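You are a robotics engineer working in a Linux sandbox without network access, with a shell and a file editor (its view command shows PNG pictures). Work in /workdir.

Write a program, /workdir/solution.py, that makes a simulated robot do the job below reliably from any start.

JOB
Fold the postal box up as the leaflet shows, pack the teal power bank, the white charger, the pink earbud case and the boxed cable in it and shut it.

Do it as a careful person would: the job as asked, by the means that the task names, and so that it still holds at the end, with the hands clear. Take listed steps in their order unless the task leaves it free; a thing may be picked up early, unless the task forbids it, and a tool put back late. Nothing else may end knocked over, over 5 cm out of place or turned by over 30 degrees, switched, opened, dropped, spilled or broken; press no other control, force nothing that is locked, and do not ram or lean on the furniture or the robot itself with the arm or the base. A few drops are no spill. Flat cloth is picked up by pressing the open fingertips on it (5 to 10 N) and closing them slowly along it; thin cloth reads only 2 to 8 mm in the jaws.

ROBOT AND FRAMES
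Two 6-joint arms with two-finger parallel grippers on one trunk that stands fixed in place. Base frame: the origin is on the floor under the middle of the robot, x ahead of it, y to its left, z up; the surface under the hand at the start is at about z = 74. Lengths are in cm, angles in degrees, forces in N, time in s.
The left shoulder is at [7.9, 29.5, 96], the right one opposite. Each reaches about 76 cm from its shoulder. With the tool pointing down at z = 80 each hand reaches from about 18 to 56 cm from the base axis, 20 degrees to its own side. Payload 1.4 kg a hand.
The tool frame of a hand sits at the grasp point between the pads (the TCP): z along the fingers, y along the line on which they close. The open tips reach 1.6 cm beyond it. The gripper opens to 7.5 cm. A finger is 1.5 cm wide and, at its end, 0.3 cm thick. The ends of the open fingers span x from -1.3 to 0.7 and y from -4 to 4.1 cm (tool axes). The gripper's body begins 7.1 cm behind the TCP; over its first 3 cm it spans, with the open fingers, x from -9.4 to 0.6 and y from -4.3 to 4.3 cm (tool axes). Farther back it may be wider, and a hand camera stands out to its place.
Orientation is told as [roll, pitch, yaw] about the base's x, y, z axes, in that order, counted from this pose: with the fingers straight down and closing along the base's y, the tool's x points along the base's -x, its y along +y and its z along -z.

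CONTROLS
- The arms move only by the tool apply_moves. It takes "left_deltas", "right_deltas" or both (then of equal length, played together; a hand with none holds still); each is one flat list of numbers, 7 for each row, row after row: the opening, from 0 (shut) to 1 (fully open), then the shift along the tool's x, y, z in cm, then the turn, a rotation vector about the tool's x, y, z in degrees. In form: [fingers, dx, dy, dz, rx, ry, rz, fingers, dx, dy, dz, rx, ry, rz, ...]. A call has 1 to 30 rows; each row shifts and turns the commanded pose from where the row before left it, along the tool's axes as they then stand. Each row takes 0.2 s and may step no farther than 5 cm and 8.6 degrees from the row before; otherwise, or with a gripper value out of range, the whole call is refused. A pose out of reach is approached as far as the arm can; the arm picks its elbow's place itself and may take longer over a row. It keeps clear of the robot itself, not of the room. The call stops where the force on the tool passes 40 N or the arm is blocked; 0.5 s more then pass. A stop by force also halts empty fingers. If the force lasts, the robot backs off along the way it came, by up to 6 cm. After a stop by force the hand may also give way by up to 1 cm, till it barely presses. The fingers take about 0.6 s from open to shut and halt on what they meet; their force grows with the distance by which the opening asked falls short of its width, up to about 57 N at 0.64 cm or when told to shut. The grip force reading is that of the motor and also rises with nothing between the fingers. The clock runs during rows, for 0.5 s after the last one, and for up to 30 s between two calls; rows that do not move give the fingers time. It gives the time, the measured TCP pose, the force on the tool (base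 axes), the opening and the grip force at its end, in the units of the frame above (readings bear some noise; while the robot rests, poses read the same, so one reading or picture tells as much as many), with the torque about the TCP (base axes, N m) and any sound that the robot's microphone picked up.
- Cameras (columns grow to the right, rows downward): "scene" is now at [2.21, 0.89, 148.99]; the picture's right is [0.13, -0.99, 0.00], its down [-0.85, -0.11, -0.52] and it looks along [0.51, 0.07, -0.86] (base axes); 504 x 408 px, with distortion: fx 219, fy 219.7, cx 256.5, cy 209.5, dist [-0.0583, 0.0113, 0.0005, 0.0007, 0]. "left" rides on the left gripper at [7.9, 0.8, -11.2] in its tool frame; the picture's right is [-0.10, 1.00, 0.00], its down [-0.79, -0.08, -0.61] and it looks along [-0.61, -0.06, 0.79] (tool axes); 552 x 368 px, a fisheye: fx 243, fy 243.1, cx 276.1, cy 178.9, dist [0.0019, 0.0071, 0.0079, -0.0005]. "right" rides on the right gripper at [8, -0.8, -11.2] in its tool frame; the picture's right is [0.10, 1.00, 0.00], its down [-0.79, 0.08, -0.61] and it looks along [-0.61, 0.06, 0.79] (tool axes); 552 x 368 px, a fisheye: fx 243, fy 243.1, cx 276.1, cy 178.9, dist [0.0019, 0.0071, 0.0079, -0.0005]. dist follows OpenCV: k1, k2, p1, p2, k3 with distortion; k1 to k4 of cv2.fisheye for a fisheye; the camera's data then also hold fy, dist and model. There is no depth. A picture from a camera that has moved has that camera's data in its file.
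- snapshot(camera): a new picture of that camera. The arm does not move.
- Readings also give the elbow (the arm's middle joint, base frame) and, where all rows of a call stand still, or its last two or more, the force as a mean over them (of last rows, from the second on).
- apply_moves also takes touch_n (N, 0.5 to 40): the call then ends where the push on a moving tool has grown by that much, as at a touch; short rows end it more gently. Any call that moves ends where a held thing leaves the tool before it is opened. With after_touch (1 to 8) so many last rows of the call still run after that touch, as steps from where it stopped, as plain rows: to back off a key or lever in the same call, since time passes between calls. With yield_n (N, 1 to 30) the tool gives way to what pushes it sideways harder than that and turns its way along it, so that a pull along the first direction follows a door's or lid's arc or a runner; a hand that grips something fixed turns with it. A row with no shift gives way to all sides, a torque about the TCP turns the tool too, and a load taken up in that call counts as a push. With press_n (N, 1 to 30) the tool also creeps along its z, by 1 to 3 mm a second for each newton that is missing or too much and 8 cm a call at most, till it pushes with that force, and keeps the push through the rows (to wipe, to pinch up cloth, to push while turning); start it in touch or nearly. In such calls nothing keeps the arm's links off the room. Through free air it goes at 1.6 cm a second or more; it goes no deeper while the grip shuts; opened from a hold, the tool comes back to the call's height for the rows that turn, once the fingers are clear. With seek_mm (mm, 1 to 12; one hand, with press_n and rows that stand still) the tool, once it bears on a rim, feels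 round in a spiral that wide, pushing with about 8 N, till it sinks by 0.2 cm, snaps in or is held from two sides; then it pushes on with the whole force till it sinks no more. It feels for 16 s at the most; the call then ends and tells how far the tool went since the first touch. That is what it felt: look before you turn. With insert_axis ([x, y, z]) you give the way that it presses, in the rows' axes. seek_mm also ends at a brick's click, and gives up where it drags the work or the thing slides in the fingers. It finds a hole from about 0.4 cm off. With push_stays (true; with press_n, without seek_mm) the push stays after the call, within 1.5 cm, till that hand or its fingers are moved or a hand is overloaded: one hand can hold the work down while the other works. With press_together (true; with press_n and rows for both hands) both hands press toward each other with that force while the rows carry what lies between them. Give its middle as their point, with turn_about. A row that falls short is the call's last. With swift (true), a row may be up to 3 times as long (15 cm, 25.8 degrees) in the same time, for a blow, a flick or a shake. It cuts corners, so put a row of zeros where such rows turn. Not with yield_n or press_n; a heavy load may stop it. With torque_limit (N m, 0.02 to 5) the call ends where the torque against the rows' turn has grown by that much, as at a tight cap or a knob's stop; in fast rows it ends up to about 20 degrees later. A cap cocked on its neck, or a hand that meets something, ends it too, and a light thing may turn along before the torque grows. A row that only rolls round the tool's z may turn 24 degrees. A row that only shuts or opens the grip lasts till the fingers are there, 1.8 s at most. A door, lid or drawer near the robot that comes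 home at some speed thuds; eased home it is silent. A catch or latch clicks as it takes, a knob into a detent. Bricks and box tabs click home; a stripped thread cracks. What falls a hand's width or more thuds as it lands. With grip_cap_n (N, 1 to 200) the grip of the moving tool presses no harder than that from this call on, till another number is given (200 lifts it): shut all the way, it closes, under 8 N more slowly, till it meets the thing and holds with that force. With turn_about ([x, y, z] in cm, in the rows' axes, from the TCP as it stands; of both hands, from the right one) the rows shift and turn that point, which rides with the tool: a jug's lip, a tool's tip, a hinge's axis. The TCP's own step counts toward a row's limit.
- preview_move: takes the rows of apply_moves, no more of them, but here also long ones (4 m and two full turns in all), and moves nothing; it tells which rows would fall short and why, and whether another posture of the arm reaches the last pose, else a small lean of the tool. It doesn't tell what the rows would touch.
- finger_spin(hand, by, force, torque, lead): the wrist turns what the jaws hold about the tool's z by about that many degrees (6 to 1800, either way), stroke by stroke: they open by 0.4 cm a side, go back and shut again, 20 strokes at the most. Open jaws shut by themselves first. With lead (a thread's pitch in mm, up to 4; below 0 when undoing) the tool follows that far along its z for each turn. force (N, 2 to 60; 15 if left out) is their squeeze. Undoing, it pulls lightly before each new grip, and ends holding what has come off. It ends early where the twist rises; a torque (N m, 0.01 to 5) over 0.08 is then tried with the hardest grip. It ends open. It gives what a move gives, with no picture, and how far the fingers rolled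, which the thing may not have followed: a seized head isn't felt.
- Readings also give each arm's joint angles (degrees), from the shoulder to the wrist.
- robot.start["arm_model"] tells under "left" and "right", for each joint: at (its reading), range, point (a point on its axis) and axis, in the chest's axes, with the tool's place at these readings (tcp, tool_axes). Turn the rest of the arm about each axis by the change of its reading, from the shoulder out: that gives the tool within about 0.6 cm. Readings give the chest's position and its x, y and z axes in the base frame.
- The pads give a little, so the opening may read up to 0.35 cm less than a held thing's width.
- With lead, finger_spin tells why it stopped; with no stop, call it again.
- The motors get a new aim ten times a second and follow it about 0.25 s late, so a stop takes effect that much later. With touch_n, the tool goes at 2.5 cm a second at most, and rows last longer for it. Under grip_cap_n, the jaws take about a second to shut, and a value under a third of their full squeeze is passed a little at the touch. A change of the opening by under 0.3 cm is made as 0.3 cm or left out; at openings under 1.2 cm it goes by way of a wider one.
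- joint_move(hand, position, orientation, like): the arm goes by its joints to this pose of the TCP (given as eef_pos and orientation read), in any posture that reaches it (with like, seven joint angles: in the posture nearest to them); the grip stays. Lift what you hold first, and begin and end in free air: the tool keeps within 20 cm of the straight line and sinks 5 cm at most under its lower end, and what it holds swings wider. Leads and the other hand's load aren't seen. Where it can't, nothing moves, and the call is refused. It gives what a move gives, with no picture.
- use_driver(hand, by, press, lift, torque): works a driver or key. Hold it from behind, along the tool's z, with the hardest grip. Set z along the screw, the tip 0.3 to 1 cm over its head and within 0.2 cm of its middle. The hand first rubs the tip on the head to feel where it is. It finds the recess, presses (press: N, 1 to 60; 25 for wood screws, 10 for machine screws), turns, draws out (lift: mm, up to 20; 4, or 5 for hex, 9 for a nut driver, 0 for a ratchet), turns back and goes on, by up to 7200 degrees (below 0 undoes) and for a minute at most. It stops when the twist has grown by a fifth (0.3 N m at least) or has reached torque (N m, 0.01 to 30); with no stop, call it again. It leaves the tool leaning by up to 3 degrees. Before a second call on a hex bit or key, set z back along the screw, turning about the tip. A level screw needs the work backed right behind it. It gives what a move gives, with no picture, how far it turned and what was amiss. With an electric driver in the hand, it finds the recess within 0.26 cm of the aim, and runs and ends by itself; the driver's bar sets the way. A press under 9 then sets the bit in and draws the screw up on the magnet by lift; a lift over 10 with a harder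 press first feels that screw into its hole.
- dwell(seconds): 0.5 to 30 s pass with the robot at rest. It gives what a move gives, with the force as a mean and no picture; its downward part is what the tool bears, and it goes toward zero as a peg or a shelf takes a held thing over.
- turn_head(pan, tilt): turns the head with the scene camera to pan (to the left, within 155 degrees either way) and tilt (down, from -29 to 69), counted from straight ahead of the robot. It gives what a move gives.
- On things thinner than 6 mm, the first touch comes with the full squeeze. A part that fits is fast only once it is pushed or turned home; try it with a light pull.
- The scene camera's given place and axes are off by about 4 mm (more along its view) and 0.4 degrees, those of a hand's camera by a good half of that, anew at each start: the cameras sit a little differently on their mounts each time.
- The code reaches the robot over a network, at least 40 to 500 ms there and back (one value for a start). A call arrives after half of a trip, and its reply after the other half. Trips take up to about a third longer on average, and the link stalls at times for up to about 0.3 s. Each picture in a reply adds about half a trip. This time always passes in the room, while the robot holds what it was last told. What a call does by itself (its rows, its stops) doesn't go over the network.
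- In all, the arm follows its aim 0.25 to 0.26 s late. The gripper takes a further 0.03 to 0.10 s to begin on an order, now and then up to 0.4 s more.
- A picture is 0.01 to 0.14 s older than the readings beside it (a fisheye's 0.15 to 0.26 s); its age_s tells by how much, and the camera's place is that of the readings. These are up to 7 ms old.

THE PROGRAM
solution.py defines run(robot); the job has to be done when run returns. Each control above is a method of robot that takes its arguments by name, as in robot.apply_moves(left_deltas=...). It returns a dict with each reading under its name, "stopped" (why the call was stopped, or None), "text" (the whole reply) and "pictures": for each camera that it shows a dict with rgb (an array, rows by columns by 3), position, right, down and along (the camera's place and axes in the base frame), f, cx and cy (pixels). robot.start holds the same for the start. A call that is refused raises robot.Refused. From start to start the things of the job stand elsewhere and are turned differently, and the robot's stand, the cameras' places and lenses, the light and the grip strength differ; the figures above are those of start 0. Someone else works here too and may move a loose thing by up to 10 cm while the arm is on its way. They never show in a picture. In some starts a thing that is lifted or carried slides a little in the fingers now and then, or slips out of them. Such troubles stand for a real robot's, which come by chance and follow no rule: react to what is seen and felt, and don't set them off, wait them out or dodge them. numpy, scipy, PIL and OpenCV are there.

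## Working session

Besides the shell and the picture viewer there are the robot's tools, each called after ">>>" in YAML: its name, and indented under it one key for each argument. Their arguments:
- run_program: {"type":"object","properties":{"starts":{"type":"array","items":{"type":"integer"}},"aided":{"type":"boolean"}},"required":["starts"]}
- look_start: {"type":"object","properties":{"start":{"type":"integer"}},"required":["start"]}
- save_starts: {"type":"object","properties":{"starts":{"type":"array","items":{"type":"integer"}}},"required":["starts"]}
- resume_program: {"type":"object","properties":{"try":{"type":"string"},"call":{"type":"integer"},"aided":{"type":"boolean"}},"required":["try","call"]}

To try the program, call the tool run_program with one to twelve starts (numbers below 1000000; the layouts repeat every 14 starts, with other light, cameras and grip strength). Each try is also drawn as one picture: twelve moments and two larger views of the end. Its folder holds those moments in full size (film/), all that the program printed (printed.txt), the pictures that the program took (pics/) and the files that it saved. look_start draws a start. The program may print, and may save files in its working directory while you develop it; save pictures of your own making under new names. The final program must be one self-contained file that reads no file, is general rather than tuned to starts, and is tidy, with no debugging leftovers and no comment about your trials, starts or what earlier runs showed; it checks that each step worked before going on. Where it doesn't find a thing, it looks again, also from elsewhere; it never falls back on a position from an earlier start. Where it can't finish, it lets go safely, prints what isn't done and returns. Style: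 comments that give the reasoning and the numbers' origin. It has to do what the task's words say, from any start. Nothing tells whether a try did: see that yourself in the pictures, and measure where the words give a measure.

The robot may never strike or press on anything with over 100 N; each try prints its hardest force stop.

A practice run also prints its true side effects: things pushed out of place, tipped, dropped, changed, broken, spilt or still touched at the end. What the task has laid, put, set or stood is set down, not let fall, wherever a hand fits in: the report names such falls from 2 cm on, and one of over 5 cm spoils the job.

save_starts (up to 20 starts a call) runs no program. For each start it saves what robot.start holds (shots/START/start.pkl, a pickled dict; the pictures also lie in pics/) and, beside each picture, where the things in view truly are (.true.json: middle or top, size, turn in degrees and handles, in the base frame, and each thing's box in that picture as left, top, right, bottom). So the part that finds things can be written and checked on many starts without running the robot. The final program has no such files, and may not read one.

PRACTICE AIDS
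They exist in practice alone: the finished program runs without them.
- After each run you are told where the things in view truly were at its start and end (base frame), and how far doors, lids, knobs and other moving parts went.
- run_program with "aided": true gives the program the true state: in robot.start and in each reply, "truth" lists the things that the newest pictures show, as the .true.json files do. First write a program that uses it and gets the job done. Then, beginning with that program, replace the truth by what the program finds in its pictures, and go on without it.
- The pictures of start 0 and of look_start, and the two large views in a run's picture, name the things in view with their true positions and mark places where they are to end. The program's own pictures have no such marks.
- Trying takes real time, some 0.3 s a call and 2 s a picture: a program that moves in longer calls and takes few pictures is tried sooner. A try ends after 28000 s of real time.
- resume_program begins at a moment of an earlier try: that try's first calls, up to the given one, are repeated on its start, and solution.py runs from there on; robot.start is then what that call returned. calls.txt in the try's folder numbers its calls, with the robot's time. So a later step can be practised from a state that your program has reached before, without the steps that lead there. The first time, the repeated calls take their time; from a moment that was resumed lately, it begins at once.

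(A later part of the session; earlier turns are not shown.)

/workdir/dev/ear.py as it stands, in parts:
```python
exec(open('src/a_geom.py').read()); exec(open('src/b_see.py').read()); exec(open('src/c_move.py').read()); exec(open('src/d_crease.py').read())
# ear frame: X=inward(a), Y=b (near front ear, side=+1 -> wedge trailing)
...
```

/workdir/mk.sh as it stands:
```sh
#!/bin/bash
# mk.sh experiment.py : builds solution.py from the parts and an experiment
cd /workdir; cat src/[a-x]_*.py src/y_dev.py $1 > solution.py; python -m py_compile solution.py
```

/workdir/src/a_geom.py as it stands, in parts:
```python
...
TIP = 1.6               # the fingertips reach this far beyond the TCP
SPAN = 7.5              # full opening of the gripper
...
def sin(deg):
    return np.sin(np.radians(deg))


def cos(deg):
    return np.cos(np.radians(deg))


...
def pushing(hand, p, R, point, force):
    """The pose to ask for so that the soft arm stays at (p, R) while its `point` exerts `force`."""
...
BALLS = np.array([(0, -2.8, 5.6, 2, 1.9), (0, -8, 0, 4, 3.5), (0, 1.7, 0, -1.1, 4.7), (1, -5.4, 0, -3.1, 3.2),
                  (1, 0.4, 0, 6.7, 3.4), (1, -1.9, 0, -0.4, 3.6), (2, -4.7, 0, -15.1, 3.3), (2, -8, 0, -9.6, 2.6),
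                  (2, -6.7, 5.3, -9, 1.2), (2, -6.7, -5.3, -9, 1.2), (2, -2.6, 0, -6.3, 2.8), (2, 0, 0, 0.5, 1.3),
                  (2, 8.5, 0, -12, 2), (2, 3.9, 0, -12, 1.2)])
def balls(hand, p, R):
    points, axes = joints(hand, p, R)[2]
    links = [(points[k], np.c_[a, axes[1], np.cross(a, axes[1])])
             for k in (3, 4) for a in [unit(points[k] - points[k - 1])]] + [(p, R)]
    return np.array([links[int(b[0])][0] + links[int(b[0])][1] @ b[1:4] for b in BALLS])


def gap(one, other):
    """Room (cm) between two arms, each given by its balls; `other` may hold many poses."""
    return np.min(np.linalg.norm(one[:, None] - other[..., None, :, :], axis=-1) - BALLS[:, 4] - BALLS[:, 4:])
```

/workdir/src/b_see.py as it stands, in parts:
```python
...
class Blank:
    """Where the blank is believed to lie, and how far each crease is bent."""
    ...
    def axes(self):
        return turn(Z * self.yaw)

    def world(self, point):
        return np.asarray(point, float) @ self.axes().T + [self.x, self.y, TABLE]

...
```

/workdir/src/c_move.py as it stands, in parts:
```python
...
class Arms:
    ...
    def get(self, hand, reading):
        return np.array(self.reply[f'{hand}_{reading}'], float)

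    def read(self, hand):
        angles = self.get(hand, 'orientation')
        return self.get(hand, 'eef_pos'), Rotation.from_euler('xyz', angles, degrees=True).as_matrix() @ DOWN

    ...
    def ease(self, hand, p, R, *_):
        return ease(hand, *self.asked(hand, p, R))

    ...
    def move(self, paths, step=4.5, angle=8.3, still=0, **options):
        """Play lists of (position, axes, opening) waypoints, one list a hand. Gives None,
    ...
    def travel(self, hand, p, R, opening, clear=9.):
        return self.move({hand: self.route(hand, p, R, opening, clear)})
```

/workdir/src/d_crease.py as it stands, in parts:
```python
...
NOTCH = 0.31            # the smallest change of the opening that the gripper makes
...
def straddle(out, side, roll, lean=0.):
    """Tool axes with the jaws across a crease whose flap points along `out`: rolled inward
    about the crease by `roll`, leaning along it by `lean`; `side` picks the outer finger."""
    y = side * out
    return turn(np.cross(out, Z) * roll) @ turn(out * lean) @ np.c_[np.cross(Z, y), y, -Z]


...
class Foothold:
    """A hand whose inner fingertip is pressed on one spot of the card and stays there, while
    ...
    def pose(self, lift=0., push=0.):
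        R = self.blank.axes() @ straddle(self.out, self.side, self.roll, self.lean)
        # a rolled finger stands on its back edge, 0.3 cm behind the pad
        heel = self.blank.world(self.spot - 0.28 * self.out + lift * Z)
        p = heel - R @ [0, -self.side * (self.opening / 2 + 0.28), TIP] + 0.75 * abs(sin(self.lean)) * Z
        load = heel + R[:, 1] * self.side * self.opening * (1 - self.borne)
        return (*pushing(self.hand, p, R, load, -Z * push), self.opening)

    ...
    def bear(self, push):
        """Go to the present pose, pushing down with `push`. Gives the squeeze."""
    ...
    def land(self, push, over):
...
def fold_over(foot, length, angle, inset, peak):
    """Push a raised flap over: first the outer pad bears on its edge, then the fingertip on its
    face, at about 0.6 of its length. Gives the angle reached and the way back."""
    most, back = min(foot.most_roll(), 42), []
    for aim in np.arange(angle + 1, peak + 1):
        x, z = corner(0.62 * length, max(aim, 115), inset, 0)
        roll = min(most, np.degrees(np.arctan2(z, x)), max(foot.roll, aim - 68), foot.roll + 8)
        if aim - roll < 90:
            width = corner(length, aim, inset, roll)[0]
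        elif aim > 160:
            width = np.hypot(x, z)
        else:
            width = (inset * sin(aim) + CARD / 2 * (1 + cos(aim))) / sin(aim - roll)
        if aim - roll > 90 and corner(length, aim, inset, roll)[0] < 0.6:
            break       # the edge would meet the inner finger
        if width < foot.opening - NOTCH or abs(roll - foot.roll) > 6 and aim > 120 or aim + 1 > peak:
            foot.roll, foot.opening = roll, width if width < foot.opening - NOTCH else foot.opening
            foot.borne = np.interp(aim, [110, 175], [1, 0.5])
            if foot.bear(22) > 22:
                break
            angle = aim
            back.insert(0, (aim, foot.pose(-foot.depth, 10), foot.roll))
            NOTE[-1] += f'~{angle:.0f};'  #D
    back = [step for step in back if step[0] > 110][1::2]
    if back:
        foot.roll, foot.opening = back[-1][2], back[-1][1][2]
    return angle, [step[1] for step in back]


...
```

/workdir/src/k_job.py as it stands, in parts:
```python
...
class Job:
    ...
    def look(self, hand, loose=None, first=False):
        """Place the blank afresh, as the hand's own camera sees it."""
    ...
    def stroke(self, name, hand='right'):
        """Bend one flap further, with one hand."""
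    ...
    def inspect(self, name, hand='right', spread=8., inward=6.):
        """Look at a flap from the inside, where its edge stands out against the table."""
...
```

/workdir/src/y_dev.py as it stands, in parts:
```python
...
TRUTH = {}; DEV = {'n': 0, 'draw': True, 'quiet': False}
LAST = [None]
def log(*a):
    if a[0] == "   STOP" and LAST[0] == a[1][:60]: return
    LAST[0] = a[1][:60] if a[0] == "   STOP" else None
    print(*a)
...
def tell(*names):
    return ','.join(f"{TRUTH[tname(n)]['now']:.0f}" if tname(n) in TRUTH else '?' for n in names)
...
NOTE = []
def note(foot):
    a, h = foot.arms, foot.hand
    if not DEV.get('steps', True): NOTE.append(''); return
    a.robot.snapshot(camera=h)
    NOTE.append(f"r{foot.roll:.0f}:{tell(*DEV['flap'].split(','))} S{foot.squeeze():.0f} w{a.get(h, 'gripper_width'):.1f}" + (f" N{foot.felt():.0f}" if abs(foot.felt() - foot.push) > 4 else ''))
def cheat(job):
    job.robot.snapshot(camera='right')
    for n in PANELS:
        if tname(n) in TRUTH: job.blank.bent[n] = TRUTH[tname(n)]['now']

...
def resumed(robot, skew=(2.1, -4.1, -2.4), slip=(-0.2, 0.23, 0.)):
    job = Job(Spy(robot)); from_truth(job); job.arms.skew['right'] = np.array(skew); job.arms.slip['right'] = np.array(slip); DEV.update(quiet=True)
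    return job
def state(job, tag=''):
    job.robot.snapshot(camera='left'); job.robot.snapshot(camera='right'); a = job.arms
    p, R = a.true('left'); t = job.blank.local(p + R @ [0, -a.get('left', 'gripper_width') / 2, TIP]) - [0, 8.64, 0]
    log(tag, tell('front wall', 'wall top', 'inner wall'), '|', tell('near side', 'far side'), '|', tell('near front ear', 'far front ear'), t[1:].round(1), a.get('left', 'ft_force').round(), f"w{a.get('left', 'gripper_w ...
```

```bash
cd /workdir; python - <<'E'
s=open('src/d_crease.py').read()
s=s.replace("    back = [step for step in back if step[0] > 110][1::2]\n","    for _ in range(DEV.get('hold', 0)): foot.arms.robot.dwell(seconds=30); note(foot)  #D\n    back = [step for step in back if step[0] > 110][1::2]\n")
open('src/d_crease.py','w').write(s)
E
cat > tmp/e.py <<'E'
def run(robot):
    job = resumed(robot)
    for hold in (0, 1, 3):
        DEV['hold'] = hold
        job.inspect('far side', spread=0.1); DEV['steps'] = True
        job.stroke('far side'); job.inspect('far side', spread=0.1); t = tell('far side'); job.robot.dwell(seconds=30); cheat(job); log('   ->', hold, t, tell('far side'))
E
./mk.sh tmp/e.py
```

```text
(no output)
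```

>>> resume_program:
  try: "runs/049_start0"
  call: 710
  aided: true

```text
start 0: the program ran to its end; ended at 821 s after 131 calls; force stops 0; side effects: none; picture: runs/055_start0/film.png
truly, at the start (base frame, cm): postal box middle [42.1, -12.9, 74.1], turned 176.0 degrees; teal power bank middle [62.7, 11.8, 75.7], turned 148.0 degrees; postal box inside top [42.0, -13.1, 74.3], turned 176.0 degrees; white charger middle [55.9, 16.0, 75.7], turned 148.0 degrees; pink earbud case middle [49.6, 20.0, 75.7], turned 148.0 degrees; boxed cable middle [42.8, 24.2, 75.6], turned 148.0 degrees; postal box right side middle [30.5, -12.1, 74.1], turned to 0.0 degrees (shut 90.0, open 0.0); postal box right front ear middle [31.3, -0.9, 74.1], turned to -0.0 degrees (shut 90.0, open 0.0); postal box front wall middle [42.8, -1.8, 74.1], turned to -0.0 degrees (shut 90.0, open 0.0); postal box wall top middle [43.0, 0.9, 74.1], turned to -0.0 degrees (shut 90.0, open 0.0); postal box inner wall middle [43.2, 3.6, 74.1], turned to 0.0 degrees (shut 90.0, open 0.0); postal box right back ear middle [29.8, -23.1, 74.1], turned to 0.0 degrees (shut 90.0, open 0.0); postal box back wall middle [41.3, -23.9, 74.1], turned to -0.0 degrees (shut 90.0, open 0.0); work tray middle [52.9, 18.4, 74.3], turned 148.0 degrees; postal box left side middle [53.6, -13.7, 74.1], turned to 0.0 degrees (shut 90.0, open 0.0); postal box left front ear middle [54.4, -2.5, 74.1], turned to -0.0 degrees (shut 90.0, open 0.0)
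truly, at the end (base frame, cm): postal box middle [38.0, -15.8, 74.2], turned 180.0 degrees; teal power bank middle [62.7, 11.8, 75.7], turned 148.0 degrees; postal box inside top [38.0, -15.9, 74.3], turned 180.0 degrees; white charger middle [55.9, 16.0, 75.7], turned 148.0 degrees; pink earbud case middle [49.6, 20.0, 75.7], turned 148.0 degrees; boxed cable middle [42.8, 24.2, 75.6], turned 148.0 degrees; postal box left side middle [47.5, -15.8, 76.5], turned to 80.9 degrees (shut 90.0, open 0.0); postal box back wall middle [37.9, -26.8, 74.2], turned to -0.0 degrees (shut 90.0, open 0.0); postal box left back ear middle [47.5, -26.8, 76.5], turned to -1.2 degrees (shut 90.0, open 0.0); postal box right side middle [28.5, -15.7, 76.5], turned to 81.8 degrees (shut 90.0, open 0.0); postal box right back ear middle [28.4, -26.7, 76.5], turned to 0.2 degrees (shut 90.0, open 0.0); postal box front wall middle [38.0, -4.7, 74.2], turned to 0.3 degrees (shut 90.0, open 0.0); postal box left front ear middle [47.6, -4.6, 76.5], turned to -1.1 degrees (shut 90.0, open 0.0); postal box wall top middle [38.0, -1.9, 74.2], turned to -0.1 degrees (shut 90.0, open 0.0); postal box lid middle [37.9, -37.4, 74.1], turned to 0.0 degrees (shut 90.0, open 0.0); postal box right front ear middle [28.5, -4.5, 76.5], turned to -0.0 degrees (shut 90.0, open 0.0)
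truly, parts that move: postal box right side turns from 90 (shut) to 0 (open) degrees: 0 at the start, 0 to 81.9 on the way, 81.8 at the end; postal box right front ear turns from 90 (shut) to 0 (open) degrees: -0 at the start, -0 to -0 on the way, -0 at the end; postal box front wall turns from 90 (shut) to 0 (open) degrees: -0 at the start, -0 to 0.3 on the way, 0.3 at the end; postal box wall top turns from 90 (shut) to 0 (open) degrees: -0 at the start, -0.1 to -0 on the way, -0.1 at the end; postal box inner wall turns from 90 (shut) to 0 (open) degrees: 0 at the start, 0 to 0 on the way, 0 at the end; postal box right back ear turns from 90 (shut) to 0 (open) degrees: 0 at the start, 0 to 0.3 on the way, 0.2 at the end; postal box back wall turns from 90 (shut) to 0 (open) degrees: -0 at the start, -0 to 0.2 on the way, -0 at the end; postal box left side turns from 90 (shut) to 0 (open) degrees: 0 at the start, 0 to 135.6 on the way, 80.9 at the end
far side from 80.8 d5.8 z0.1 r10:87 S2 w7.1 N17~84; r18:98 S-0 w6.7 N17~94; r26:106 S-1 w6.4 N12~102; r30:111 S1 w6.0 N15~108; r30:114 S-0 w5.7 N15~112; r30:118 S-0 w5.3~116; r30:122 S2 w5.0~120; r30:126 S1 w4.7~126; r30:131 S0 w4.3~132; r29:135 S5 w4.0 N18~139; r28:135 S6 w4.0~142; r28:136 S4 w4.0~143; peak 143
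   -> 0 81 81
far side from 80.9 d5.8 z0.1 r10:86 S-2 w7.0~84; r18:96 S2 w6.7~94; r26:104 S2 w6.4 N14~102; r30:110 S4 w6.0 N16~108; r30:114 S3 w5.7 N17~112; r30:117 S3 w5.4~116; r30:121 S3 w5.0~120; r30:125 S2 w4.7~126; r30:130 S3 w4.4 N18~132; r29:135 S5 w4.1~139; r28:135 S5 w4.1~142; r27:135 S5 w4.1~143; r27:135 S5 w4.1 peak 143
   -> 1 81 81
far side from 80.9 d5.8 z0.1 r10:87 S2 w7.1~84; r18:98 S2 w6.7~94; r26:106 S-1 w6.4 N11~102; r30:111 S3 w6.0 N15~108; r30:114 S2 w5.7 N16~112; r30:118 S3 w5.4~116; r30:122 S3 w5.0~120; r30:126 S3 w4.7~126; r30:131 S3 w4.4~132; r29:135 S5 w4.1~139; r28:136 S6 w4.1~142; r27:136 S7 w4.1~143; r27:136 S7 w4.1 r27:136 S7 w4.1 r27:135 S7 w4.1 peak 143
   -> 3 81 81
```

```bash
cd /workdir; sed -i "/DEV.get('hold', 0)/d" src/d_crease.py; cat > tmp/e.py <<'E'
def stand(job, blank, end, v=-6., inset=4.5, lean=12):
    su = 1 if end == 'far' else -1
    foot = Foothold(job.arms, 'right', blank, (su * (9.15 - inset), v), su * X, -su, SPAN, 3., su * lean)
    NOTE[:] = ['stand']; DEV['flap'] = end + ' side'; DEV['steps'] = True
    foot.land(20, 6.5)
    foot.opening = inset + 0.9
    for _ in range(5):
        if foot.bear(20) > 4: break
        foot.opening -= NOTCH
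    log(*NOTE); return foot
def off(foot, over=6.5):
    foot.opening = SPAN; foot.arms.move({foot.hand: [foot.pose(-foot.depth, foot.push)]}, still=2)
    foot.arms.move({foot.hand: [foot.pose(0.3), foot.pose(over)]}, step=2.5)
def run(robot):
    job = resumed(robot); a = job.arms; DEV['quiet'] = False
    job.inspect('far side', spread=0.1, inward=9); BR = job.blank
    foot = stand(job, BR, 'far'); log(foot.pose()[1][:, 2])
    def at(o, z, lean, w, u=-2.5):
        R = job.blank.axes() @ straddle(Y, 1, -lean)
        return job.blank.world([u, 8.64 + o, z]) - R @ [0, -w / 2, TIP], R, w
    a.travel('left', *at(1, 11, 20, SPAN)); job.look('left', first=True)
    a.move({'left': [at(6, 9, 40, SPAN)]}); job.look('left')
    a.move({'left': [at(12, 3, 45, 0)]}, still=2)
    a.move({'left': [at(12, 0.5, 45, 0), at(8.8, 0.45, 45, 0)] + [at(r * cos(ph), r * sin(ph), 45, 0) for ph, r in ((10, 8.6), (25, 8.4), (45, 8.1), (65, 7.8), (85, 7.5))]}, step=1); state(job, 'up')
    for s in [(-0.6, 7.7, 45, 0), (-1.7, 7.4, 45, 2), (-2.6, 6.5, 45, 4), (-3.0, 5.9, 40, 4)]:
        a.move({'left': [at(*s)]}, step=1); state(job, str(s))
    off(foot); state(job, 'off far')
    foot = stand(job, BR, 'near'); state(job, 'near')
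    foot.opening += 1.5; foot.bear(20); state(job, 'eased')
    for s in [(-3.2, 5.2, 27, 3.8), (-3.2, 4.2, 18, 3.5), (-3, 3.3, 10, 3.15), (-2.4, 2.0, 5, 2.5), (-1.4, 1.6, 5, 1.5), (-.9, 1.5, 5, 1.0), (-.6, 1.5, 5, .65)]:
        a.move({'left': [at(*s)]}, step=1); state(job, str(s))
        if a.get('left', 'ft_force')[2] > 22: return
    a.move({'left': [at(-2, 1.5, 5, 3), at(-2, 8, 5, 3)]}, step=1); state(job, 'off')
E
./mk.sh tmp/e.py; cat > tmp/a.py <<'E'
import sys; exec(''.join(open(f'src/{f}').read() for f in ('a_geom.py','b_see.py','c_move.py','d_crease.py')))
np.set_printoptions(suppress=True,precision=1,linewidth=200,legacy='1.25')
def at(B,a,z,lean,w,u=-2.5):
    R=B.axes()@straddle(Y,1,-lean); return B.world([u,8.64+a,z])-R@[0,-w/2,TIP],R,w
for B in (Blank(37.8,-17.5,0),Blank(39,-13,-5)):
  for su in (1,-1):
   for lean in (12,-12):
    f=Foothold(None,'right',B,(su*4.65,-6),su*X,-su,5,3,su*lean); p,R,_=f.pose()
    print(B.x,B.y,B.yaw,su,lean,R[:,2],'ease R %.0f'%ease('right',p,R),[(round(gap(balls('left',*q[:2]),balls('right',p,R)),1)) for q in [at(B,*s) for s in [(0.6,7.5,45,0),(-2.6,6.3,45,4),(-3.2,5.2,27,3.8),(-3,3.4,10,3.2),(-2.4,2,5,2.5),(-0.9,1.5,5,1)]]])
E
python tmp/a.py
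```

```text
37.8 -17.5 0 1 12 [ 0.1  0.2 -1. ] ease R 39 [10.3, 8.5, 4.8, 1.3, 0.5, 1.2]
37.8 -17.5 0 1 -12 [ 0.1 -0.2 -1. ] ease R 48 [5.8, 4.9, 0.5, -4.7, -4.8, -4.1]
37.8 -17.5 0 -1 12 [-0.1  0.2 -1. ] ease R 39 [8.4, 8.3, 7.3, 4.5, 3.1, 3.7]
37.8 -17.5 0 -1 -12 [-0.1 -0.2 -1. ] ease R 49 [3.5, 2.9, 0.5, -0.2, -1.5, -1.2]
39 -13 -5 1 12 [ 0.1  0.2 -1. ] ease R 49 [10.3, 8.5, 4.8, 1.3, 0.5, 1.2]
39 -13 -5 1 -12 [ 0.  -0.2 -1. ] ease R 41 [5.6, 4.9, 1.1, -4.2, -4.4, -3.6]
39 -13 -5 -1 12 [-0.   0.2 -1. ] ease R 44 [8.4, 8.3, 6.3, 4.3, 3.5, 4.1]
39 -13 -5 -1 -12 [-0.1 -0.2 -1. ] ease R 49 [2.8, 2.5, 0.2, -0.6, -1.6, -1.4]
```

>>> resume_program:
  try: "runs/052_start0"
  call: 879
  aided: true

```text
start 0: the program crashed; ended at 659 s after 22 calls; force stops 0; side effects: return box is still touched; return box left side is still touched; picture: runs/056_start0/film.png
truly, at the start (base frame, cm): postal box middle [42.1, -12.9, 74.1], turned 176.0 degrees; teal power bank middle [62.7, 11.8, 75.7], turned 148.0 degrees; postal box inside top [42.0, -13.1, 74.3], turned 176.0 degrees; white charger middle [55.9, 16.0, 75.7], turned 148.0 degrees; pink earbud case middle [49.6, 20.0, 75.7], turned 148.0 degrees; boxed cable middle [42.8, 24.2, 75.6], turned 148.0 degrees; postal box right side middle [30.5, -12.1, 74.1], turned to 0.0 degrees (shut 90.0, open 0.0); postal box right front ear middle [31.3, -0.9, 74.1], turned to -0.0 degrees (shut 90.0, open 0.0); postal box front wall middle [42.8, -1.8, 74.1], turned to -0.0 degrees (shut 90.0, open 0.0); postal box wall top middle [43.0, 0.9, 74.1], turned to -0.0 degrees (shut 90.0, open 0.0); postal box inner wall middle [43.2, 3.6, 74.1], turned to 0.0 degrees (shut 90.0, open 0.0);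 postal box right back ear middle [29.8, -23.1, 74.1], turned to 0.0 degrees (shut 90.0, open 0.0); postal box back wall middle [41.3, -23.9, 74.1], turned to -0.0 degrees (shut 90.0, open 0.0); work tray middle [52.9, 18.4, 74.3], turned 148.0 degrees; postal box left side middle [53.6, -13.7, 74.1], turned to 0.0 degrees (shut 90.0, open 0.0); postal box left front ear middle [54.4, -2.5, 74.1], turned to -0.0 degrees (shut 90.0, open 0.0)
truly, at the end (base frame, cm): postal box middle [37.8, -17.5, 74.1], turned 180.0 degrees; teal power bank middle [62.7, 11.8, 75.7], turned 148.0 degrees; postal box inside top [37.8, -17.6, 74.3], turned 180.0 degrees; white charger middle [55.9, 16.0, 75.7], turned 148.0 degrees; pink earbud case middle [49.6, 20.0, 75.7], turned 148.0 degrees; boxed cable middle [42.8, 24.2, 75.6], turned 148.0 degrees; postal box left back ear middle [46.8, -28.6, 76.5], turned to -0.6 degrees (shut 90.0, open 0.0); postal box left side middle [46.9, -17.5, 76.6], turned to 92.1 degrees (shut 90.0, open 0.0); postal box back wall middle [37.7, -28.5, 74.2], turned to 0.3 degrees (shut 90.0, open 0.0); postal box left lid wing middle [48.2, -39.5, 74.2], turned to 0.0 degrees (shut 90.0, open 0.0); postal box left front ear middle [44.1, -8.4, 76.5], turned to 74.9 degrees (shut 90.0, open 0.0); postal box lid middle [37.7, -39.1, 74.2], turned to -0.2 degrees (shut 90.0, open 0.0); postal box right back ear middle [27.8, -28.4, 76.4], turned to 0.3 degrees (shut 90.0, open 0.0); postal box right side middle [27.9, -17.4, 76.4], turned to 70.9 degrees (shut 90.0, open 0.0); postal box front wall middle [37.9, -6.4, 74.2], turned to -0.1 degrees (shut 90.0, open 0.0); postal box right front ear middle [30.6, -8.4, 77.3], turned to 75.4 degrees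 (shut 90.0, open 0.0)
truly, parts that move: postal box right side turns from 90 (shut) to 0 (open) degrees: 0 at the start, 0 to 70.9 on the way, 70.9 at the end; postal box right front ear turns from 90 (shut) to 0 (open) degrees: -0 at the start, -0 to 75.5 on the way, 75.4 at the end; postal box front wall turns from 90 (shut) to 0 (open) degrees: -0 at the start, -0.1 to 0.1 on the way, -0.1 at the end; postal box wall top turns from 90 (shut) to 0 (open) degrees: -0 at the start, -0 to 15.2 on the way, 15.2 at the end; postal box inner wall turns from 90 (shut) to 0 (open) degrees: 0 at the start, -0.6 to 0 on the way, -0.6 at the end; postal box right back ear turns from 90 (shut) to 0 (open) degrees: 0 at the start, 0 to 0.3 on the way, 0.3 at the end; postal box back wall turns from 90 (shut) to 0 (open) degrees: -0 at the start, -0 to 0.3 on the way, 0.3 at the end; postal box left side turns from 90 (shut) to 0 (open) degrees: 0 at the start, 0 to 92.1 on the way, 92.1 at the end
  v1 r 0.79 at 37.7,-17.7,-0 err[-0.1 -0.2 -0.2] [ 1.4 -3.1 -2.3] [-0.2  0.2  0.2] far side 70/70
stand z0.5 r3:85 S-1 w5.4 r3:89 S-0 w5.1 r3:92 S7 w4.9
Traceback (most recent call last):
  File "solution.py", line 947, in run
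    foot = stand(job, BR, 'far'); log(foot.pose()[1][:, 2])
                                  ~~~^^^^^^^^^^^^^^^^^^^^^^
  File "solution.py", line 840, in log
    if a[0] == "   STOP" and LAST[0] == a[1][:60]: return
       ^^^^^^^^^^^^^^^^^
ValueError: The truth value of an array with more than one element is ambiguous. Use a.any() or a.all()
```

```bash
cd /workdir; python - <<'E'
s=open('src/y_dev.py').read()
s=s.replace('''    if a[0] == "   STOP" and LAST[0] == a[1][:60]: return
    LAST[0] = a[1][:60] if a[0] == "   STOP" else None
''','')
open('src/y_dev.py','w').write(s)
E
sed -i 's/; log(foot.pose()\[1\]\[:, 2\])//' tmp/e.py; ./mk.sh tmp/e.py
```

```text
(no output)
```

>>> resume_program:
  try: "runs/052_start0"
  call: 879
  aided: true

```text
start 0: the program ran to its end; ended at 708 s after 93 calls; force stops 0; side effects: return box is still touched; picture: runs/057_start0/film.png
truly, at the start (base frame, cm): postal box middle [42.1, -12.9, 74.1], turned 176.0 degrees; teal power bank middle [62.7, 11.8, 75.7], turned 148.0 degrees; postal box inside top [42.0, -13.1, 74.3], turned 176.0 degrees; white charger middle [55.9, 16.0, 75.7], turned 148.0 degrees; pink earbud case middle [49.6, 20.0, 75.7], turned 148.0 degrees; boxed cable middle [42.8, 24.2, 75.6], turned 148.0 degrees; postal box right side middle [30.5, -12.1, 74.1], turned to 0.0 degrees (shut 90.0, open 0.0); postal box right front ear middle [31.3, -0.9, 74.1], turned to -0.0 degrees (shut 90.0, open 0.0); postal box front wall middle [42.8, -1.8, 74.1], turned to -0.0 degrees (shut 90.0, open 0.0); postal box wall top middle [43.0, 0.9, 74.1], turned to -0.0 degrees (shut 90.0, open 0.0); postal box inner wall middle [43.2, 3.6, 74.1], turned to 0.0 degrees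 (shut 90.0, open 0.0); postal box right back ear middle [29.8, -23.1, 74.1], turned to 0.0 degrees (shut 90.0, open 0.0); postal box back wall middle [41.3, -23.9, 74.1], turned to -0.0 degrees (shut 90.0, open 0.0); work tray middle [52.9, 18.4, 74.3], turned 148.0 degrees; postal box left side middle [53.6, -13.7, 74.1], turned to 0.0 degrees (shut 90.0, open 0.0); postal box left front ear middle [54.4, -2.5, 74.1], turned to -0.0 degrees (shut 90.0, open 0.0)
truly, at the end (base frame, cm): postal box middle [37.7, -17.5, 74.1], turned 180.0 degrees; teal power bank middle [62.7, 11.8, 75.7], turned 148.0 degrees; postal box inside top [37.7, -17.7, 74.3], turned 180.0 degrees; white charger middle [55.9, 16.0, 75.7], turned 148.0 degrees; pink earbud case middle [49.6, 20.0, 75.7], turned 148.0 degrees; boxed cable middle [42.8, 24.2, 75.6], turned 148.0 degrees; postal box right back ear middle [28.2, -28.5, 76.5], turned to 0.2 degrees (shut 90.0, open 0.0); postal box right side middle [28.3, -17.4, 76.5], turned to 83.1 degrees (shut 90.0, open 0.0); postal box right front ear middle [31.1, -8.4, 76.9], turned to 75.3 degrees (shut 90.0, open 0.0); postal box back wall middle [37.7, -28.6, 74.1], turned to 0.2 degrees (shut 90.0, open 0.0); postal box front wall middle [37.8, -6.4, 74.2], turned to 0.2 degrees (shut 90.0, open 0.0); postal box wall top middle [37.8, -3.7, 74.4], turned to 36.9 degrees (shut 90.0, open 0.0); postal box inner wall middle [37.8, -1.6, 76.0], turned to -0.5 degrees (shut 90.0, open 0.0); postal box left front ear middle [44.5, -8.4, 77.0], turned to 75.0 degrees (shut 90.0, open 0.0); postal box left side middle [47.2, -17.5, 76.5], turned to 80.9 degrees (shut 90.0, open 0.0); postal box right lid wing middle [27.1, -39.4, 74.2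], turned to 0.3 degrees (shut 90.0, open 0.0)
truly, parts that move: postal box right side turns from 90 (shut) to 0 (open) degrees: 0 at the start, 0 to 92.1 on the way, 83.1 at the end; postal box right front ear turns from 90 (shut) to 0 (open) degrees: -0 at the start, -0 to 75.5 on the way, 75.3 at the end; postal box front wall turns from 90 (shut) to 0 (open) degrees: -0 at the start, -0.1 to 0.2 on the way, 0.2 at the end; postal box wall top turns from 90 (shut) to 0 (open) degrees: -0 at the start, -0 to 37.2 on the way, 36.9 at the end; postal box inner wall turns from 90 (shut) to 0 (open) degrees: 0 at the start, -0.6 to 0 on the way, -0.5 at the end; postal box right back ear turns from 90 (shut) to 0 (open) degrees: 0 at the start, 0 to 0.3 on the way, 0.2 at the end; postal box back wall turns from 90 (shut) to 0 (open) degrees: -0 at the start, -0 to 0.3 on the way, 0.2 at the end; postal box left side turns from 90 (shut) to 0 (open) degrees: 0 at the start, 0 to 92.1 on the way, 80.9 at the end
  v1 r 0.76 at 37.7,-17.6,-0 err[-0.1 -0.1 -0.2] [ 1.4 -3.  -2.3] [-0.2  0.2  0.2] far side 70/70
stand z0.4 r3:85 S-1 w5.4 r3:89 S-0 w5.1 r3:92 S6 w4.9
  v2 l 0.79 at 37.9,-17.8,-0 err[ 0.  -0.3 -0.2] [ 0.4 -0.8 -1.8] [-0.1  0.  -0.2]
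  v3 l 0.72 at 37.7,-17.8,-1 err[-0.2 -0.3 -0.8] [ 0.3 -1.2 -1.8] [-0.1  0.  -0.1]
up -0,37,-0 | 71,92 | 75,75 [0.8 7.6] [-0.  2.  1.] w0.0 g41 [37.8, -17.5] 0
(-0.6, 7.7, 45, 0) -0,37,-0 | 71,92 | 75,75 [-0.6  7.8] [-0.  1.  1.] w0.0 g41 [37.8, -17.5] 0
(-1.7, 7.4, 45, 2) -0,37,-0 | 71,92 | 75,75 [-1.7  7.5] [-2.  0.  0.] w2.0 g0 [37.8, -17.5] 0
(-2.6, 6.5, 45, 4) -0,37,-0 | 71,92 | 75,75 [-2.6  6.6] [-1. -0.  1.] w4.0 g0 [37.8, -17.5] 0
(-3.0, 5.9, 40, 4) -0,37,-0 | 71,92 | 75,75 [-3.1  6.2] [-1.  1.  0.] w4.0 g0 [37.8, -17.5] 0
off far 0,37,-0 | 71,81 | 75,75 [-3.1  6.2] [-1.  0.  0.] w4.0 g0 [37.8, -17.5] 0
stand z0.2 r3:78 S0 w5.4 r3:82 S1 w5.1 r3:86 S1 w4.8 r3:90 S1 w4.5 r3:92 S11 w4.4 N15
near -0,37,-0 | 92,81 | 75,75 [-3.1  6.1] [-1.  1. -0.] w4.0 g0 [37.7, -17.5] 0
eased 0,37,-0 | 83,81 | 75,75 [-3.1  6.1] [-0.  0.  0.] w4.0 g0 [37.7, -17.5] 0
(-3.2, 5.2, 27, 3.8) 0,37,-0 | 83,81 | 75,75 [-3.4  5.4] [-2.  1.  0.] w4.0 g0 [37.7, -17.5] 0
(-3.2, 4.2, 18, 3.5) 0,37,-0 | 83,81 | 75,75 [-3.3  4.4] [-1.  1.  1.] w3.5 g0 [37.7, -17.5] 0
(-3, 3.3, 10, 3.15) 0,37,-0 | 83,81 | 75,75 [-3.1  3.5] [-2.  2.  0.] w3.1 g0 [37.7, -17.5] 0
(-2.4, 2.0, 5, 2.5) 0,37,-0 | 83,81 | 75,75 [-2.6  2.2] [-0.  1.  0.] w2.5 g0 [37.7, -17.5] 0
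(-1.4, 1.6, 5, 1.5) 0,37,-0 | 83,81 | 75,75 [-1.4  1.5] [ 1. -2.  1.] w1.5 g0 [37.7, -17.5] 0
(-0.9, 1.5, 5, 1.0) 0,37,-0 | 83,81 | 75,75 [-0.9  1.3] [ 1. -2.  0.] w1.0 g0 [37.7, -17.5] 0
(-0.6, 1.5, 5, 0.65) 0,37,-0 | 83,81 | 75,75 [-0.7  1.4] [-1.  1.  0.] w0.6 g0 [37.7, -17.5] 0
off 0,37,-0 | 83,81 | 75,75 [-1.9  7.7] [-0.  0. -1.] w3.0 g0 [37.7, -17.5] 0
```

```bash
cd /workdir; python - <<'E'
s=open('tmp/e.py').read()
s=s.replace("at(8.8, 0.45, 45, 0)] + [at(r * cos(ph), r * sin(ph), 45, 0) for ph, r in ((10, 8.6), (25, 8.4), (45, 8.1), (65, 7.8), (85, 7.5))]}, step=1); state(job, 'up')",
"at(7.0, 0.45, 45, 0)]}, step=1); state(job, 'under')\n    for ph, r in ((20, 6.6), (45, 6.5), (70, 6.7), (85, 7.)):\n        a.move({'left': [at(r * cos(ph), r * sin(ph), 45, 0)]}, step=1); state(job, ph)\n    if TRUTH['front wall']['now'] < 30: return")
s=s.replace("(-0.6, 7.7, 45, 0), (-1.7, 7.4, 45, 2)","(-1.7, 7.2, 45, 2)").replace("DEV['quiet'] = False","pass")
open('tmp/e.py','w').write(s)
E
./mk.sh tmp/e.py
```

```text
(no output)
```

>>> resume_program:
  try: "runs/052_start0"
  call: 879
  aided: true

```text
start 0: the program ran to its end; ended at 674 s after 42 calls; force stops 0; side effects: return box is still touched; return box left side is still touched; picture: runs/058_start0/film.png
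truly, at the start (base frame, cm): postal box middle [42.1, -12.9, 74.1], turned 176.0 degrees; teal power bank middle [62.7, 11.8, 75.7], turned 148.0 degrees; postal box inside top [42.0, -13.1, 74.3], turned 176.0 degrees; white charger middle [55.9, 16.0, 75.7], turned 148.0 degrees; pink earbud case middle [49.6, 20.0, 75.7], turned 148.0 degrees; boxed cable middle [42.8, 24.2, 75.6], turned 148.0 degrees; postal box right side middle [30.5, -12.1, 74.1], turned to 0.0 degrees (shut 90.0, open 0.0); postal box right front ear middle [31.3, -0.9, 74.1], turned to -0.0 degrees (shut 90.0, open 0.0); postal box front wall middle [42.8, -1.8, 74.1], turned to -0.0 degrees (shut 90.0, open 0.0); postal box wall top middle [43.0, 0.9, 74.1], turned to -0.0 degrees (shut 90.0, open 0.0); postal box inner wall middle [43.2, 3.6, 74.1], turned to 0.0 degrees (shut 90.0, open 0.0); postal box right back ear middle [29.8, -23.1, 74.1], turned to 0.0 degrees (shut 90.0, open 0.0); postal box back wall middle [41.3, -23.9, 74.1], turned to -0.0 degrees (shut 90.0, open 0.0); work tray middle [52.9, 18.4, 74.3], turned 148.0 degrees; postal box left side middle [53.6, -13.7, 74.1], turned to 0.0 degrees (shut 90.0, open 0.0); postal box left front ear middle [54.4, -2.5, 74.1], turned to -0.0 degrees (shut 90.0, open 0.0)
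truly, at the end (base frame, cm): postal box middle [37.7, -17.7, 74.1], turned -179.0 degrees; teal power bank middle [62.7, 11.8, 75.7], turned 148.0 degrees; postal box inside top [37.7, -17.9, 74.3], turned -179.0 degrees; white charger middle [55.9, 16.0, 75.7], turned 148.0 degrees; pink earbud case middle [49.6, 20.0, 75.7], turned 148.0 degrees; boxed cable middle [42.8, 24.2, 75.6], turned 148.0 degrees; postal box left back ear middle [46.9, -28.6, 76.5], turned to -0.6 degrees (shut 90.0, open 0.0); postal box left side middle [46.7, -17.6, 76.6], turned to 92.0 degrees (shut 90.0, open 0.0); postal box right front ear middle [30.3, -8.8, 77.3], turned to 75.4 degrees (shut 90.0, open 0.0); postal box inner wall middle [37.5, -2.1, 76.3], turned to -0.2 degrees (shut 90.0, open 0.0); postal box front wall middle [37.5, -6.7, 74.2], turned to -0.0 degrees (shut 90.0, open 0.0); postal box wall top middle [37.5, -4.0, 74.4], turned to 45.8 degrees (shut 90.0, open 0.0); postal box back wall middle [37.8, -28.8, 74.1], turned to 0.2 degrees (shut 90.0, open 0.0); postal box left front ear middle [43.8, -8.6, 76.5], turned to 75.7 degrees (shut 90.0, open 0.0); postal box right side middle [27.7, -17.9, 76.4], turned to 71.0 degrees (shut 90.0, open 0.0); postal box left lid wing middle [48.5, -39.5, 74.2], turned to 0.0 degrees (shut 90.0, open 0.0)
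truly, parts that move: postal box right side turns from 90 (shut) to 0 (open) degrees: 0 at the start, 0 to 71 on the way, 71 at the end; postal box right front ear turns from 90 (shut) to 0 (open) degrees: -0 at the start, -0 to 75.5 on the way, 75.4 at the end; postal box front wall turns from 90 (shut) to 0 (open) degrees: -0 at the start, -0.1 to 11.3 on the way, -0 at the end; postal box wall top turns from 90 (shut) to 0 (open) degrees: -0 at the start, -0 to 92.1 on the way, 45.8 at the end; postal box inner wall turns from 90 (shut) to 0 (open) degrees: 0 at the start, -0.6 to 9.5 on the way, -0.2 at the end; postal box right back ear turns from 90 (shut) to 0 (open) degrees: 0 at the start, 0 to 0.3 on the way, 0.3 at the end; postal box back wall turns from 90 (shut) to 0 (open) degrees: -0 at the start, -0 to 1.4 on the way, 0.2 at the end; postal box left side turns from 90 (shut) to 0 (open) degrees: 0 at the start, 0 to 92.1 on the way, 92 at the end
stand z0.4 r3:85 S-1 w5.4 r3:89 S-0 w5.1 r3:92 S8 w4.9
under 1,30,5 | 71,92 | 75,75 [7.4 0.4] [0. 5. 2.] w0.0 g41 [37.9, -17.5] 0
20 6,36,7 | 71,91 | 75,75 [6.6 1.7] [-2.  3. -2.] w0.0 g41 [37.8, -17.5] 0
45 11,41,8 | 71,90 | 75,76 [5.6 3.5] [-1.  4. -2.] w0.0 g41 [37.8, -17.6] 1
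70 7,92,10 | 71,90 | 75,76 [3.7 4.9] [1. 4. 1.] w0.0 g41 [37.7, -17.7] 0
85 -0,46,-0 | 71,92 | 75,76 [0.8 6.9] [-1.  1. -0.] w0.0 g41 [37.7, -17.7] 0
```

```bash
cd /workdir; python - <<'E'
s=open('tmp/e.py').read()
s=s[:s.index('def run(')]+'''def hold(job, blank, spot, roll=20, push=24):
    foot = Foothold(job.arms, 'right', blank, spot, Y, 1, 0., roll)
    NOTE[:] = ['hold']; DEV['flap'] = 'floor'; DEV['steps'] = False
    foot.land(push, 7)
    return foot
def run(robot):
    job = resumed(robot); a = job.arms
    job.inspect('far side', spread=0.1, inward=9); BR = job.blank
    foot = hold(job, BR, (-2, 1))
    def at(o, z, lean, w, u=-2.5, finger=-1, F=0 * Z):
        R = job.blank.axes() @ straddle(Y, 1, -lean); pt = job.blank.world([u, 8.64 + o, z])
        return (*pushing('left', pt - R @ [0, finger * w / 2, TIP], R, pt, job.blank.axes() @ F), w)
    a.travel('left', *at(3, 11, 25, SPAN)); job.look('left', first=True)
    a.move({'left': [at(11, 5, 55, SPAN, finger=1)]}); job.look('left'); log(job.arms.skew['left'], vars(job.blank)['y'])
    a.move({'left': [at(12, 2, 60, SPAN, finger=1)]})
    a.move({'left': [at(12, 0.5, 60, SPAN, finger=1), at(4.2, 0.5, 60, SPAN, finger=1)]}, step=1); state(job, 'under')
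    for ph in (20, 45, 70, 90):
        a.move({'left': [at(4 * cos(ph), 4 * sin(ph), 60, SPAN, finger=1, F=6 * np.array([0, -sin(ph), cos(ph)]))]}, step=1); state(job, ph)
    a.move({'left': [at(4 * cos(ph), 4 * sin(ph), 60, SPAN, finger=1) for ph in (70, 50, 35)] + [at(9, 5, 60, SPAN, finger=1)]}, step=1); state(job, 'back')
    if TRUTH['front wall']['now'] < 30: return
    a.move({'left': [at(7, 7, 45, 4)]})
    a.move({'right': [foot.pose(0.3), foot.pose(7)]}, step=2.5)
    foot = stand(job, BR, 'far')
    for s in [(3, 6.5, 45, 4), (0.5, 7.2, 45, 4), (-1.7, 7.2, 45, 4), (-2.6, 6.5, 45, 4), (-3.0, 5.9, 40, 4)]:
        a.move({'left': [at(*s)]}, step=1); state(job, s[:2])
    off(foot); state(job, 'off far')
    foot = stand(job, BR, 'near'); state(job, 'near')
    foot.opening += 1.5; foot.bear(20); state(job, 'eased')
    for s in [(-3.2, 5.2, 27, 3.8), (-3.2, 4.2, 18, 3.5), (-3, 3.3, 10, 3.15), (-2.4, 2.0, 5, 2.5), (-1.4, 1.6, 5, 1.5), (-.9, 1.5, 5, 1.0), (-.6, 1.5, 5, .65)]:
        a.move({'left': [at(*s)]}, step=1); state(job, s[:2])
        if a.get('left', 'ft_force')[2] > 22: return
    a.move({'left': [at(-2, 1.5, 5, 3), at(-2, 8, 5, 3)]}, step=1); state(job, 'off')
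'''
open('tmp/e.py','w').write(s)
s=open('src/y_dev.py').read()
s=s.replace(""", TRUTH['postal box']['centre'][:2], TRUTH['postal box']['tilt'])""",""", *([TRUTH['postal box']['centre'][:2], TRUTH['postal box']['tilt']] if DEV.get('box') != (str(TRUTH['postal box']['centre'][:2]), TRUTH['postal box']['tilt']) else []))
    DEV['box'] = str(TRUTH['postal box']['centre'][:2]), TRUTH['postal box']['tilt']""")
open('src/y_dev.py','w').write(s)
E
./mk.sh tmp/e.py; cat > tmp/a.py <<'E'
import sys; exec(''.join(open(f'src/{f}').read() for f in ('a_geom.py','b_see.py','c_move.py','d_crease.py')))
np.set_printoptions(suppress=True,precision=1,linewidth=200,legacy='1.25')
def at(B,a,z,lean,w,u=-2.5,f=1):
    R=B.axes()@straddle(Y,1,-lean); return B.world([u,8.64+a,z])-R@[0,f*w/2,TIP],R,w
for B in (Blank(37.8,-17.5,0),Blank(39,-13,-5),Blank(43,-10,0)):
    f=Foothold(None,'right',B,(-2,1),Y,1,0,20); p,R,_=f.pose()
    print([(round(ease('left',*q[:2])),round(gap(balls('left',*q[:2]),balls('right',p,R)),1), round((balls('left',*q[:2])[:,2]-BALLS[:,4]).min()-74,1)) for q in [at(B,*s) for s in [(12,.5,60,7.5),(4,.5,60,7.5),(0,4,60,7.5),(3,11,25,7.5,-2.5,-1)]]])
E
python tmp/a.py
```

```text
[(34, 16.7, 3.0), (41, 8.9, 3.0), (44, 5.8, 6.5), (52, 12.6, 9.1)]
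[(29, 16.7, 3.0), (33, 8.9, 3.0), (36, 5.8, 6.5), (46, 12.6, 9.1)]
[(29, 16.7, 3.0), (33, 8.9, 3.0), (36, 5.8, 6.5), (45, 12.6, 9.1)]
```

>>> resume_program:
  try: "runs/052_start0"
  call: 879
  aided: true

```text
start 0: the program ran to its end; ended at 731 s after 120 calls; force stops 0; side effects: return box is still touched; return box inner is still touched; picture: runs/059_start0/film.png
truly, at the start (base frame, cm): postal box middle [42.1, -12.9, 74.1], turned 176.0 degrees; teal power bank middle [62.7, 11.8, 75.7], turned 148.0 degrees; postal box inside top [42.0, -13.1, 74.3], turned 176.0 degrees; white charger middle [55.9, 16.0, 75.7], turned 148.0 degrees; pink earbud case middle [49.6, 20.0, 75.7], turned 148.0 degrees; boxed cable middle [42.8, 24.2, 75.6], turned 148.0 degrees; postal box right side middle [30.5, -12.1, 74.1], turned to 0.0 degrees (shut 90.0, open 0.0); postal box right front ear middle [31.3, -0.9, 74.1], turned to -0.0 degrees (shut 90.0, open 0.0); postal box front wall middle [42.8, -1.8, 74.1], turned to -0.0 degrees (shut 90.0, open 0.0); postal box wall top middle [43.0, 0.9, 74.1], turned to -0.0 degrees (shut 90.0, open 0.0); postal box inner wall middle [43.2, 3.6, 74.1], turned to 0.0 degrees (shut 90.0, open 0.0); postal box right back ear middle [29.8, -23.1, 74.1], turned to 0.0 degrees (shut 90.0, open 0.0); postal box back wall middle [41.3, -23.9, 74.1], turned to -0.0 degrees (shut 90.0, open 0.0); work tray middle [52.9, 18.4, 74.3], turned 148.0 degrees; postal box left side middle [53.6, -13.7, 74.1], turned to 0.0 degrees (shut 90.0, open 0.0); postal box left front ear middle [54.4, -2.5, 74.1], turned to -0.0 degrees (shut 90.0, open 0.0)
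truly, at the end (base frame, cm): postal box middle [37.7, -18.4, 74.1], turned 180.0 degrees; teal power bank middle [62.7, 11.8, 75.7], turned 148.0 degrees; postal box inside top [37.7, -18.6, 74.3], turned 180.0 degrees; white charger middle [55.9, 16.0, 75.7], turned 148.0 degrees; pink earbud case middle [49.6, 20.0, 75.7], turned 148.0 degrees; boxed cable middle [42.8, 24.2, 75.6], turned 148.0 degrees; postal box inner wall middle [37.7, -9.4, 80.0], turned to 35.1 degrees (shut 90.0, open 0.0); postal box wall top middle [37.7, -7.2, 78.4], turned to 57.7 degrees (shut 90.0, open 0.0); postal box right side middle [28.3, -18.4, 76.5], turned to 82.8 degrees (shut 90.0, open 0.0); postal box right back ear middle [28.3, -29.5, 76.5], turned to 0.2 degrees (shut 90.0, open 0.0); postal box right front ear middle [31.2, -9.8, 76.9], turned to 82.8 degrees (shut 90.0, open 0.0); postal box front wall middle [37.7, -8.4, 76.2], turned to 55.8 degrees (shut 90.0, open 0.0); postal box back wall middle [37.7, -29.5, 74.2], turned to 0.3 degrees (shut 90.0, open 0.0); postal box left front ear middle [44.4, -9.7, 77.0], turned to 81.4 degrees (shut 90.0, open 0.0); postal box left side middle [47.3, -18.5, 76.5], turned to 80.8 degrees (shut 90.0, open 0.0); postal box right lid wing middle [27.2, -40.4, 74.2], turned to 0.3 degrees (shut 90.0, open 0.0)
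truly, parts that move: postal box right side turns from 90 (shut) to 0 (open) degrees: 0 at the start, 0 to 91.9 on the way, 82.8 at the end; postal box right front ear turns from 90 (shut) to 0 (open) degrees: -0 at the start, -0 to 108.5 on the way, 82.8 at the end; postal box front wall turns from 90 (shut) to 0 (open) degrees: -0 at the start, -0 to 90.7 on the way, 55.8 at the end; postal box wall top turns from 90 (shut) to 0 (open) degrees: -0 at the start, -0 to 98.5 on the way, 57.7 at the end; postal box inner wall turns from 90 (shut) to 0 (open) degrees: 0 at the start, -0.6 to 64.6 on the way, 35.1 at the end; postal box right back ear turns from 90 (shut) to 0 (open) degrees: 0 at the start, 0 to 0.3 on the way, 0.2 at the end; postal box back wall turns from 90 (shut) to 0 (open) degrees: -0 at the start, -0 to 0.3 on the way, 0.3 at the end; postal box left side turns from 90 (shut) to 0 (open) degrees: 0 at the start, 0 to 92 on the way, 80.8 at the end
[ 0.90559439 -0.99318912 -1.61094953] -17.903873339574698
under 6,22,2 | 71,70 | 75,75 [0.8 7.1] [0. 6. 5.] w7.5 g0 [37.8, -17.4] 0
20 12,21,1 | 71,70 | 75,75 [0.1 7.7] [ 0.  6. -3.] w7.5 g0
45 31,20,1 | 71,70 | 75,75 [-0.8  8.9] [ 0.  5. -2.] w7.5 g0
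70 52,20,1 | 71,70 | 75,75 [-2.2  9.4] [ 1.  7. -1.] w7.5 g0
90 83,20,1 | 71,70 | 87,87 [-3.5 10.1] [-0.  5. -0.] w7.5 g0
back 40,20,1 | 71,70 | 76,75 [ 5.2 11.3] [ 0.  0. -0.] w7.5 g0
stand z0.4 r3:86 S1 w5.4 r3:89 S1 w5.1 r3:92 S8 w4.9
(3, 6.5) 59,22,2 | 71,92 | 77,89 [3.1 6.5] [-0.  2.  2.] w4.0 g0
(0.5, 7.2) 79,23,2 | 71,92 | 85,89 [0.8 7.1] [-1.  4.  1.] w4.0 g0
(-1.7, 7.2) 91,35,5 | 72,92 | 100,90 [-1.2  7. ] [-2.  6.  2.] w4.0 g0
(-2.6, 6.5) 91,56,8 | 76,92 | 108,90 [-1.9  6.3] [-0.  8.  6.] w4.0 g0 [37.8, -17.5] 0
(-3.0, 5.9) 91,65,11 | 81,92 | 108,90 [-2.6  6.1] [-0.  8.  6.] w4.0 g0 [37.8, -17.6] 0
off far 90,61,8 | 82,92 | 102,90 [-3.2  6.4] [-0.  2.  4.] w4.0 g1 [37.7, -18.3] 0
stand z0.2 r3:82 S-3 w5.3 r3:82 S-4 w5.0 r3:86 S-5 w4.7 r3:89 S-4 w4.4 r3:92 S9 w4.2
near 90,60,7 | 92,90 | 90,90 [-3.3  6.5] [-0.  2.  4.] w4.0 g1 [37.7, -18.4] 0
eased 90,60,7 | 92,90 | 90,90 [-3.3  6.5] [-0.  2.  4.] w4.0 g0
(-3.2, 5.2) 90,70,10 | 92,90 | 90,90 [-3.5  5.9] [-1.  3.  5.] w4.0 g0
(-3.2, 4.2) 90,91,10 | 89,89 | 90,90 [-3.6  5. ] [-2.  4.  8.] w3.5 g0
(-3, 3.3) 91,98,15 | 90,90 | 90,90 [-3.5  4.4] [-2.  4. 11.] w3.2 g0
(-2.4, 2.0) 90,98,41 | 90,90 | 90,90 [-3.4  3.2] [ 0.  1. 10.] w2.5 g2
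(-1.4, 1.6) 89,97,61 | 90,90 | 90,90 [-2.5  3. ] [ 1. -1. 15.] w1.7 g17
(-0.9, 1.5) 89,96,63 | 90,90 | 90,90 [-2.4  3. ] [ 2. -0. 15.] w1.6 g57
(-0.6, 1.5) 89,95,65 | 90,90 | 90,90 [-2.3  3. ] [ 1. -1. 16.] w1.6 g57
off 56,58,35 | 83,81 | 83,81 [-2.   7.7] [ 0. -0.  0.] w3.0 g0
```

```bash
cd /workdir; sed -n '972,978p' runs/059_start0/calls.txt; cp tmp/e.py dev/e_front.py; cat > tmp/e.py <<'E'
def run(robot):
    job = resumed(robot); a = job.arms; a.skew['left'] = np.array([.9, -1., -1.6]); a.slip['left'] = np.array([-.1, 0, -.1]); job.blank = Blank(37.6, -18.7, -.7, job.blank.bent)
    def at(o, z, lean, w, u=-2.5, finger=-1, F=0 * Z):
        R = job.blank.axes() @ straddle(Y, 1, -lean); pt = job.blank.world([u, 8.64 + o, z])
        return (*pushing('left', pt - R @ [0, finger * w / 2, TIP], R, pt, job.blank.axes() @ F), w)
    state(job)
    for s in [(-3.0, 5.2, 27, 3.8), (-3.1, 4.2, 15, 3.5), (-3.1, 3.2, 5, 3.5), (-3.1, 2, 2, 3.5), (-3.1, 1, 2, 3.5), (-3.1, .5, 2, 3.5)]:
        a.move({'left': [at(*s, F=-8 * Z)]}, step=1); state(job, s[:2])
    for s in [(-2.2, .8, 2, 2.4), (-1.6, .8, 2, 1.8), (-1.2, .8, 2, 1.4), (-0.8, .8, 2, 1.0), (-0.8, .8, 2, 0.6)]:
        a.move({'left': [at(*s)]}, step=1, still=2); state(job, s[:2])
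    a.move({'left': [at(-2, .8, 2, 3)]}, still=3); a.move({'left': [at(-2, 8, 5, 3)]}, step=1); state(job, 'off')
E
./mk.sh tmp/e.py
```

```text
972 717.6 s apply_moves
973 717.7 s snapshot
974 717.8 s snapshot
975 718.0 s snapshot
976 719.1 s apply_moves
977 719.2 s snapshot
978 719.4 s snapshot
```

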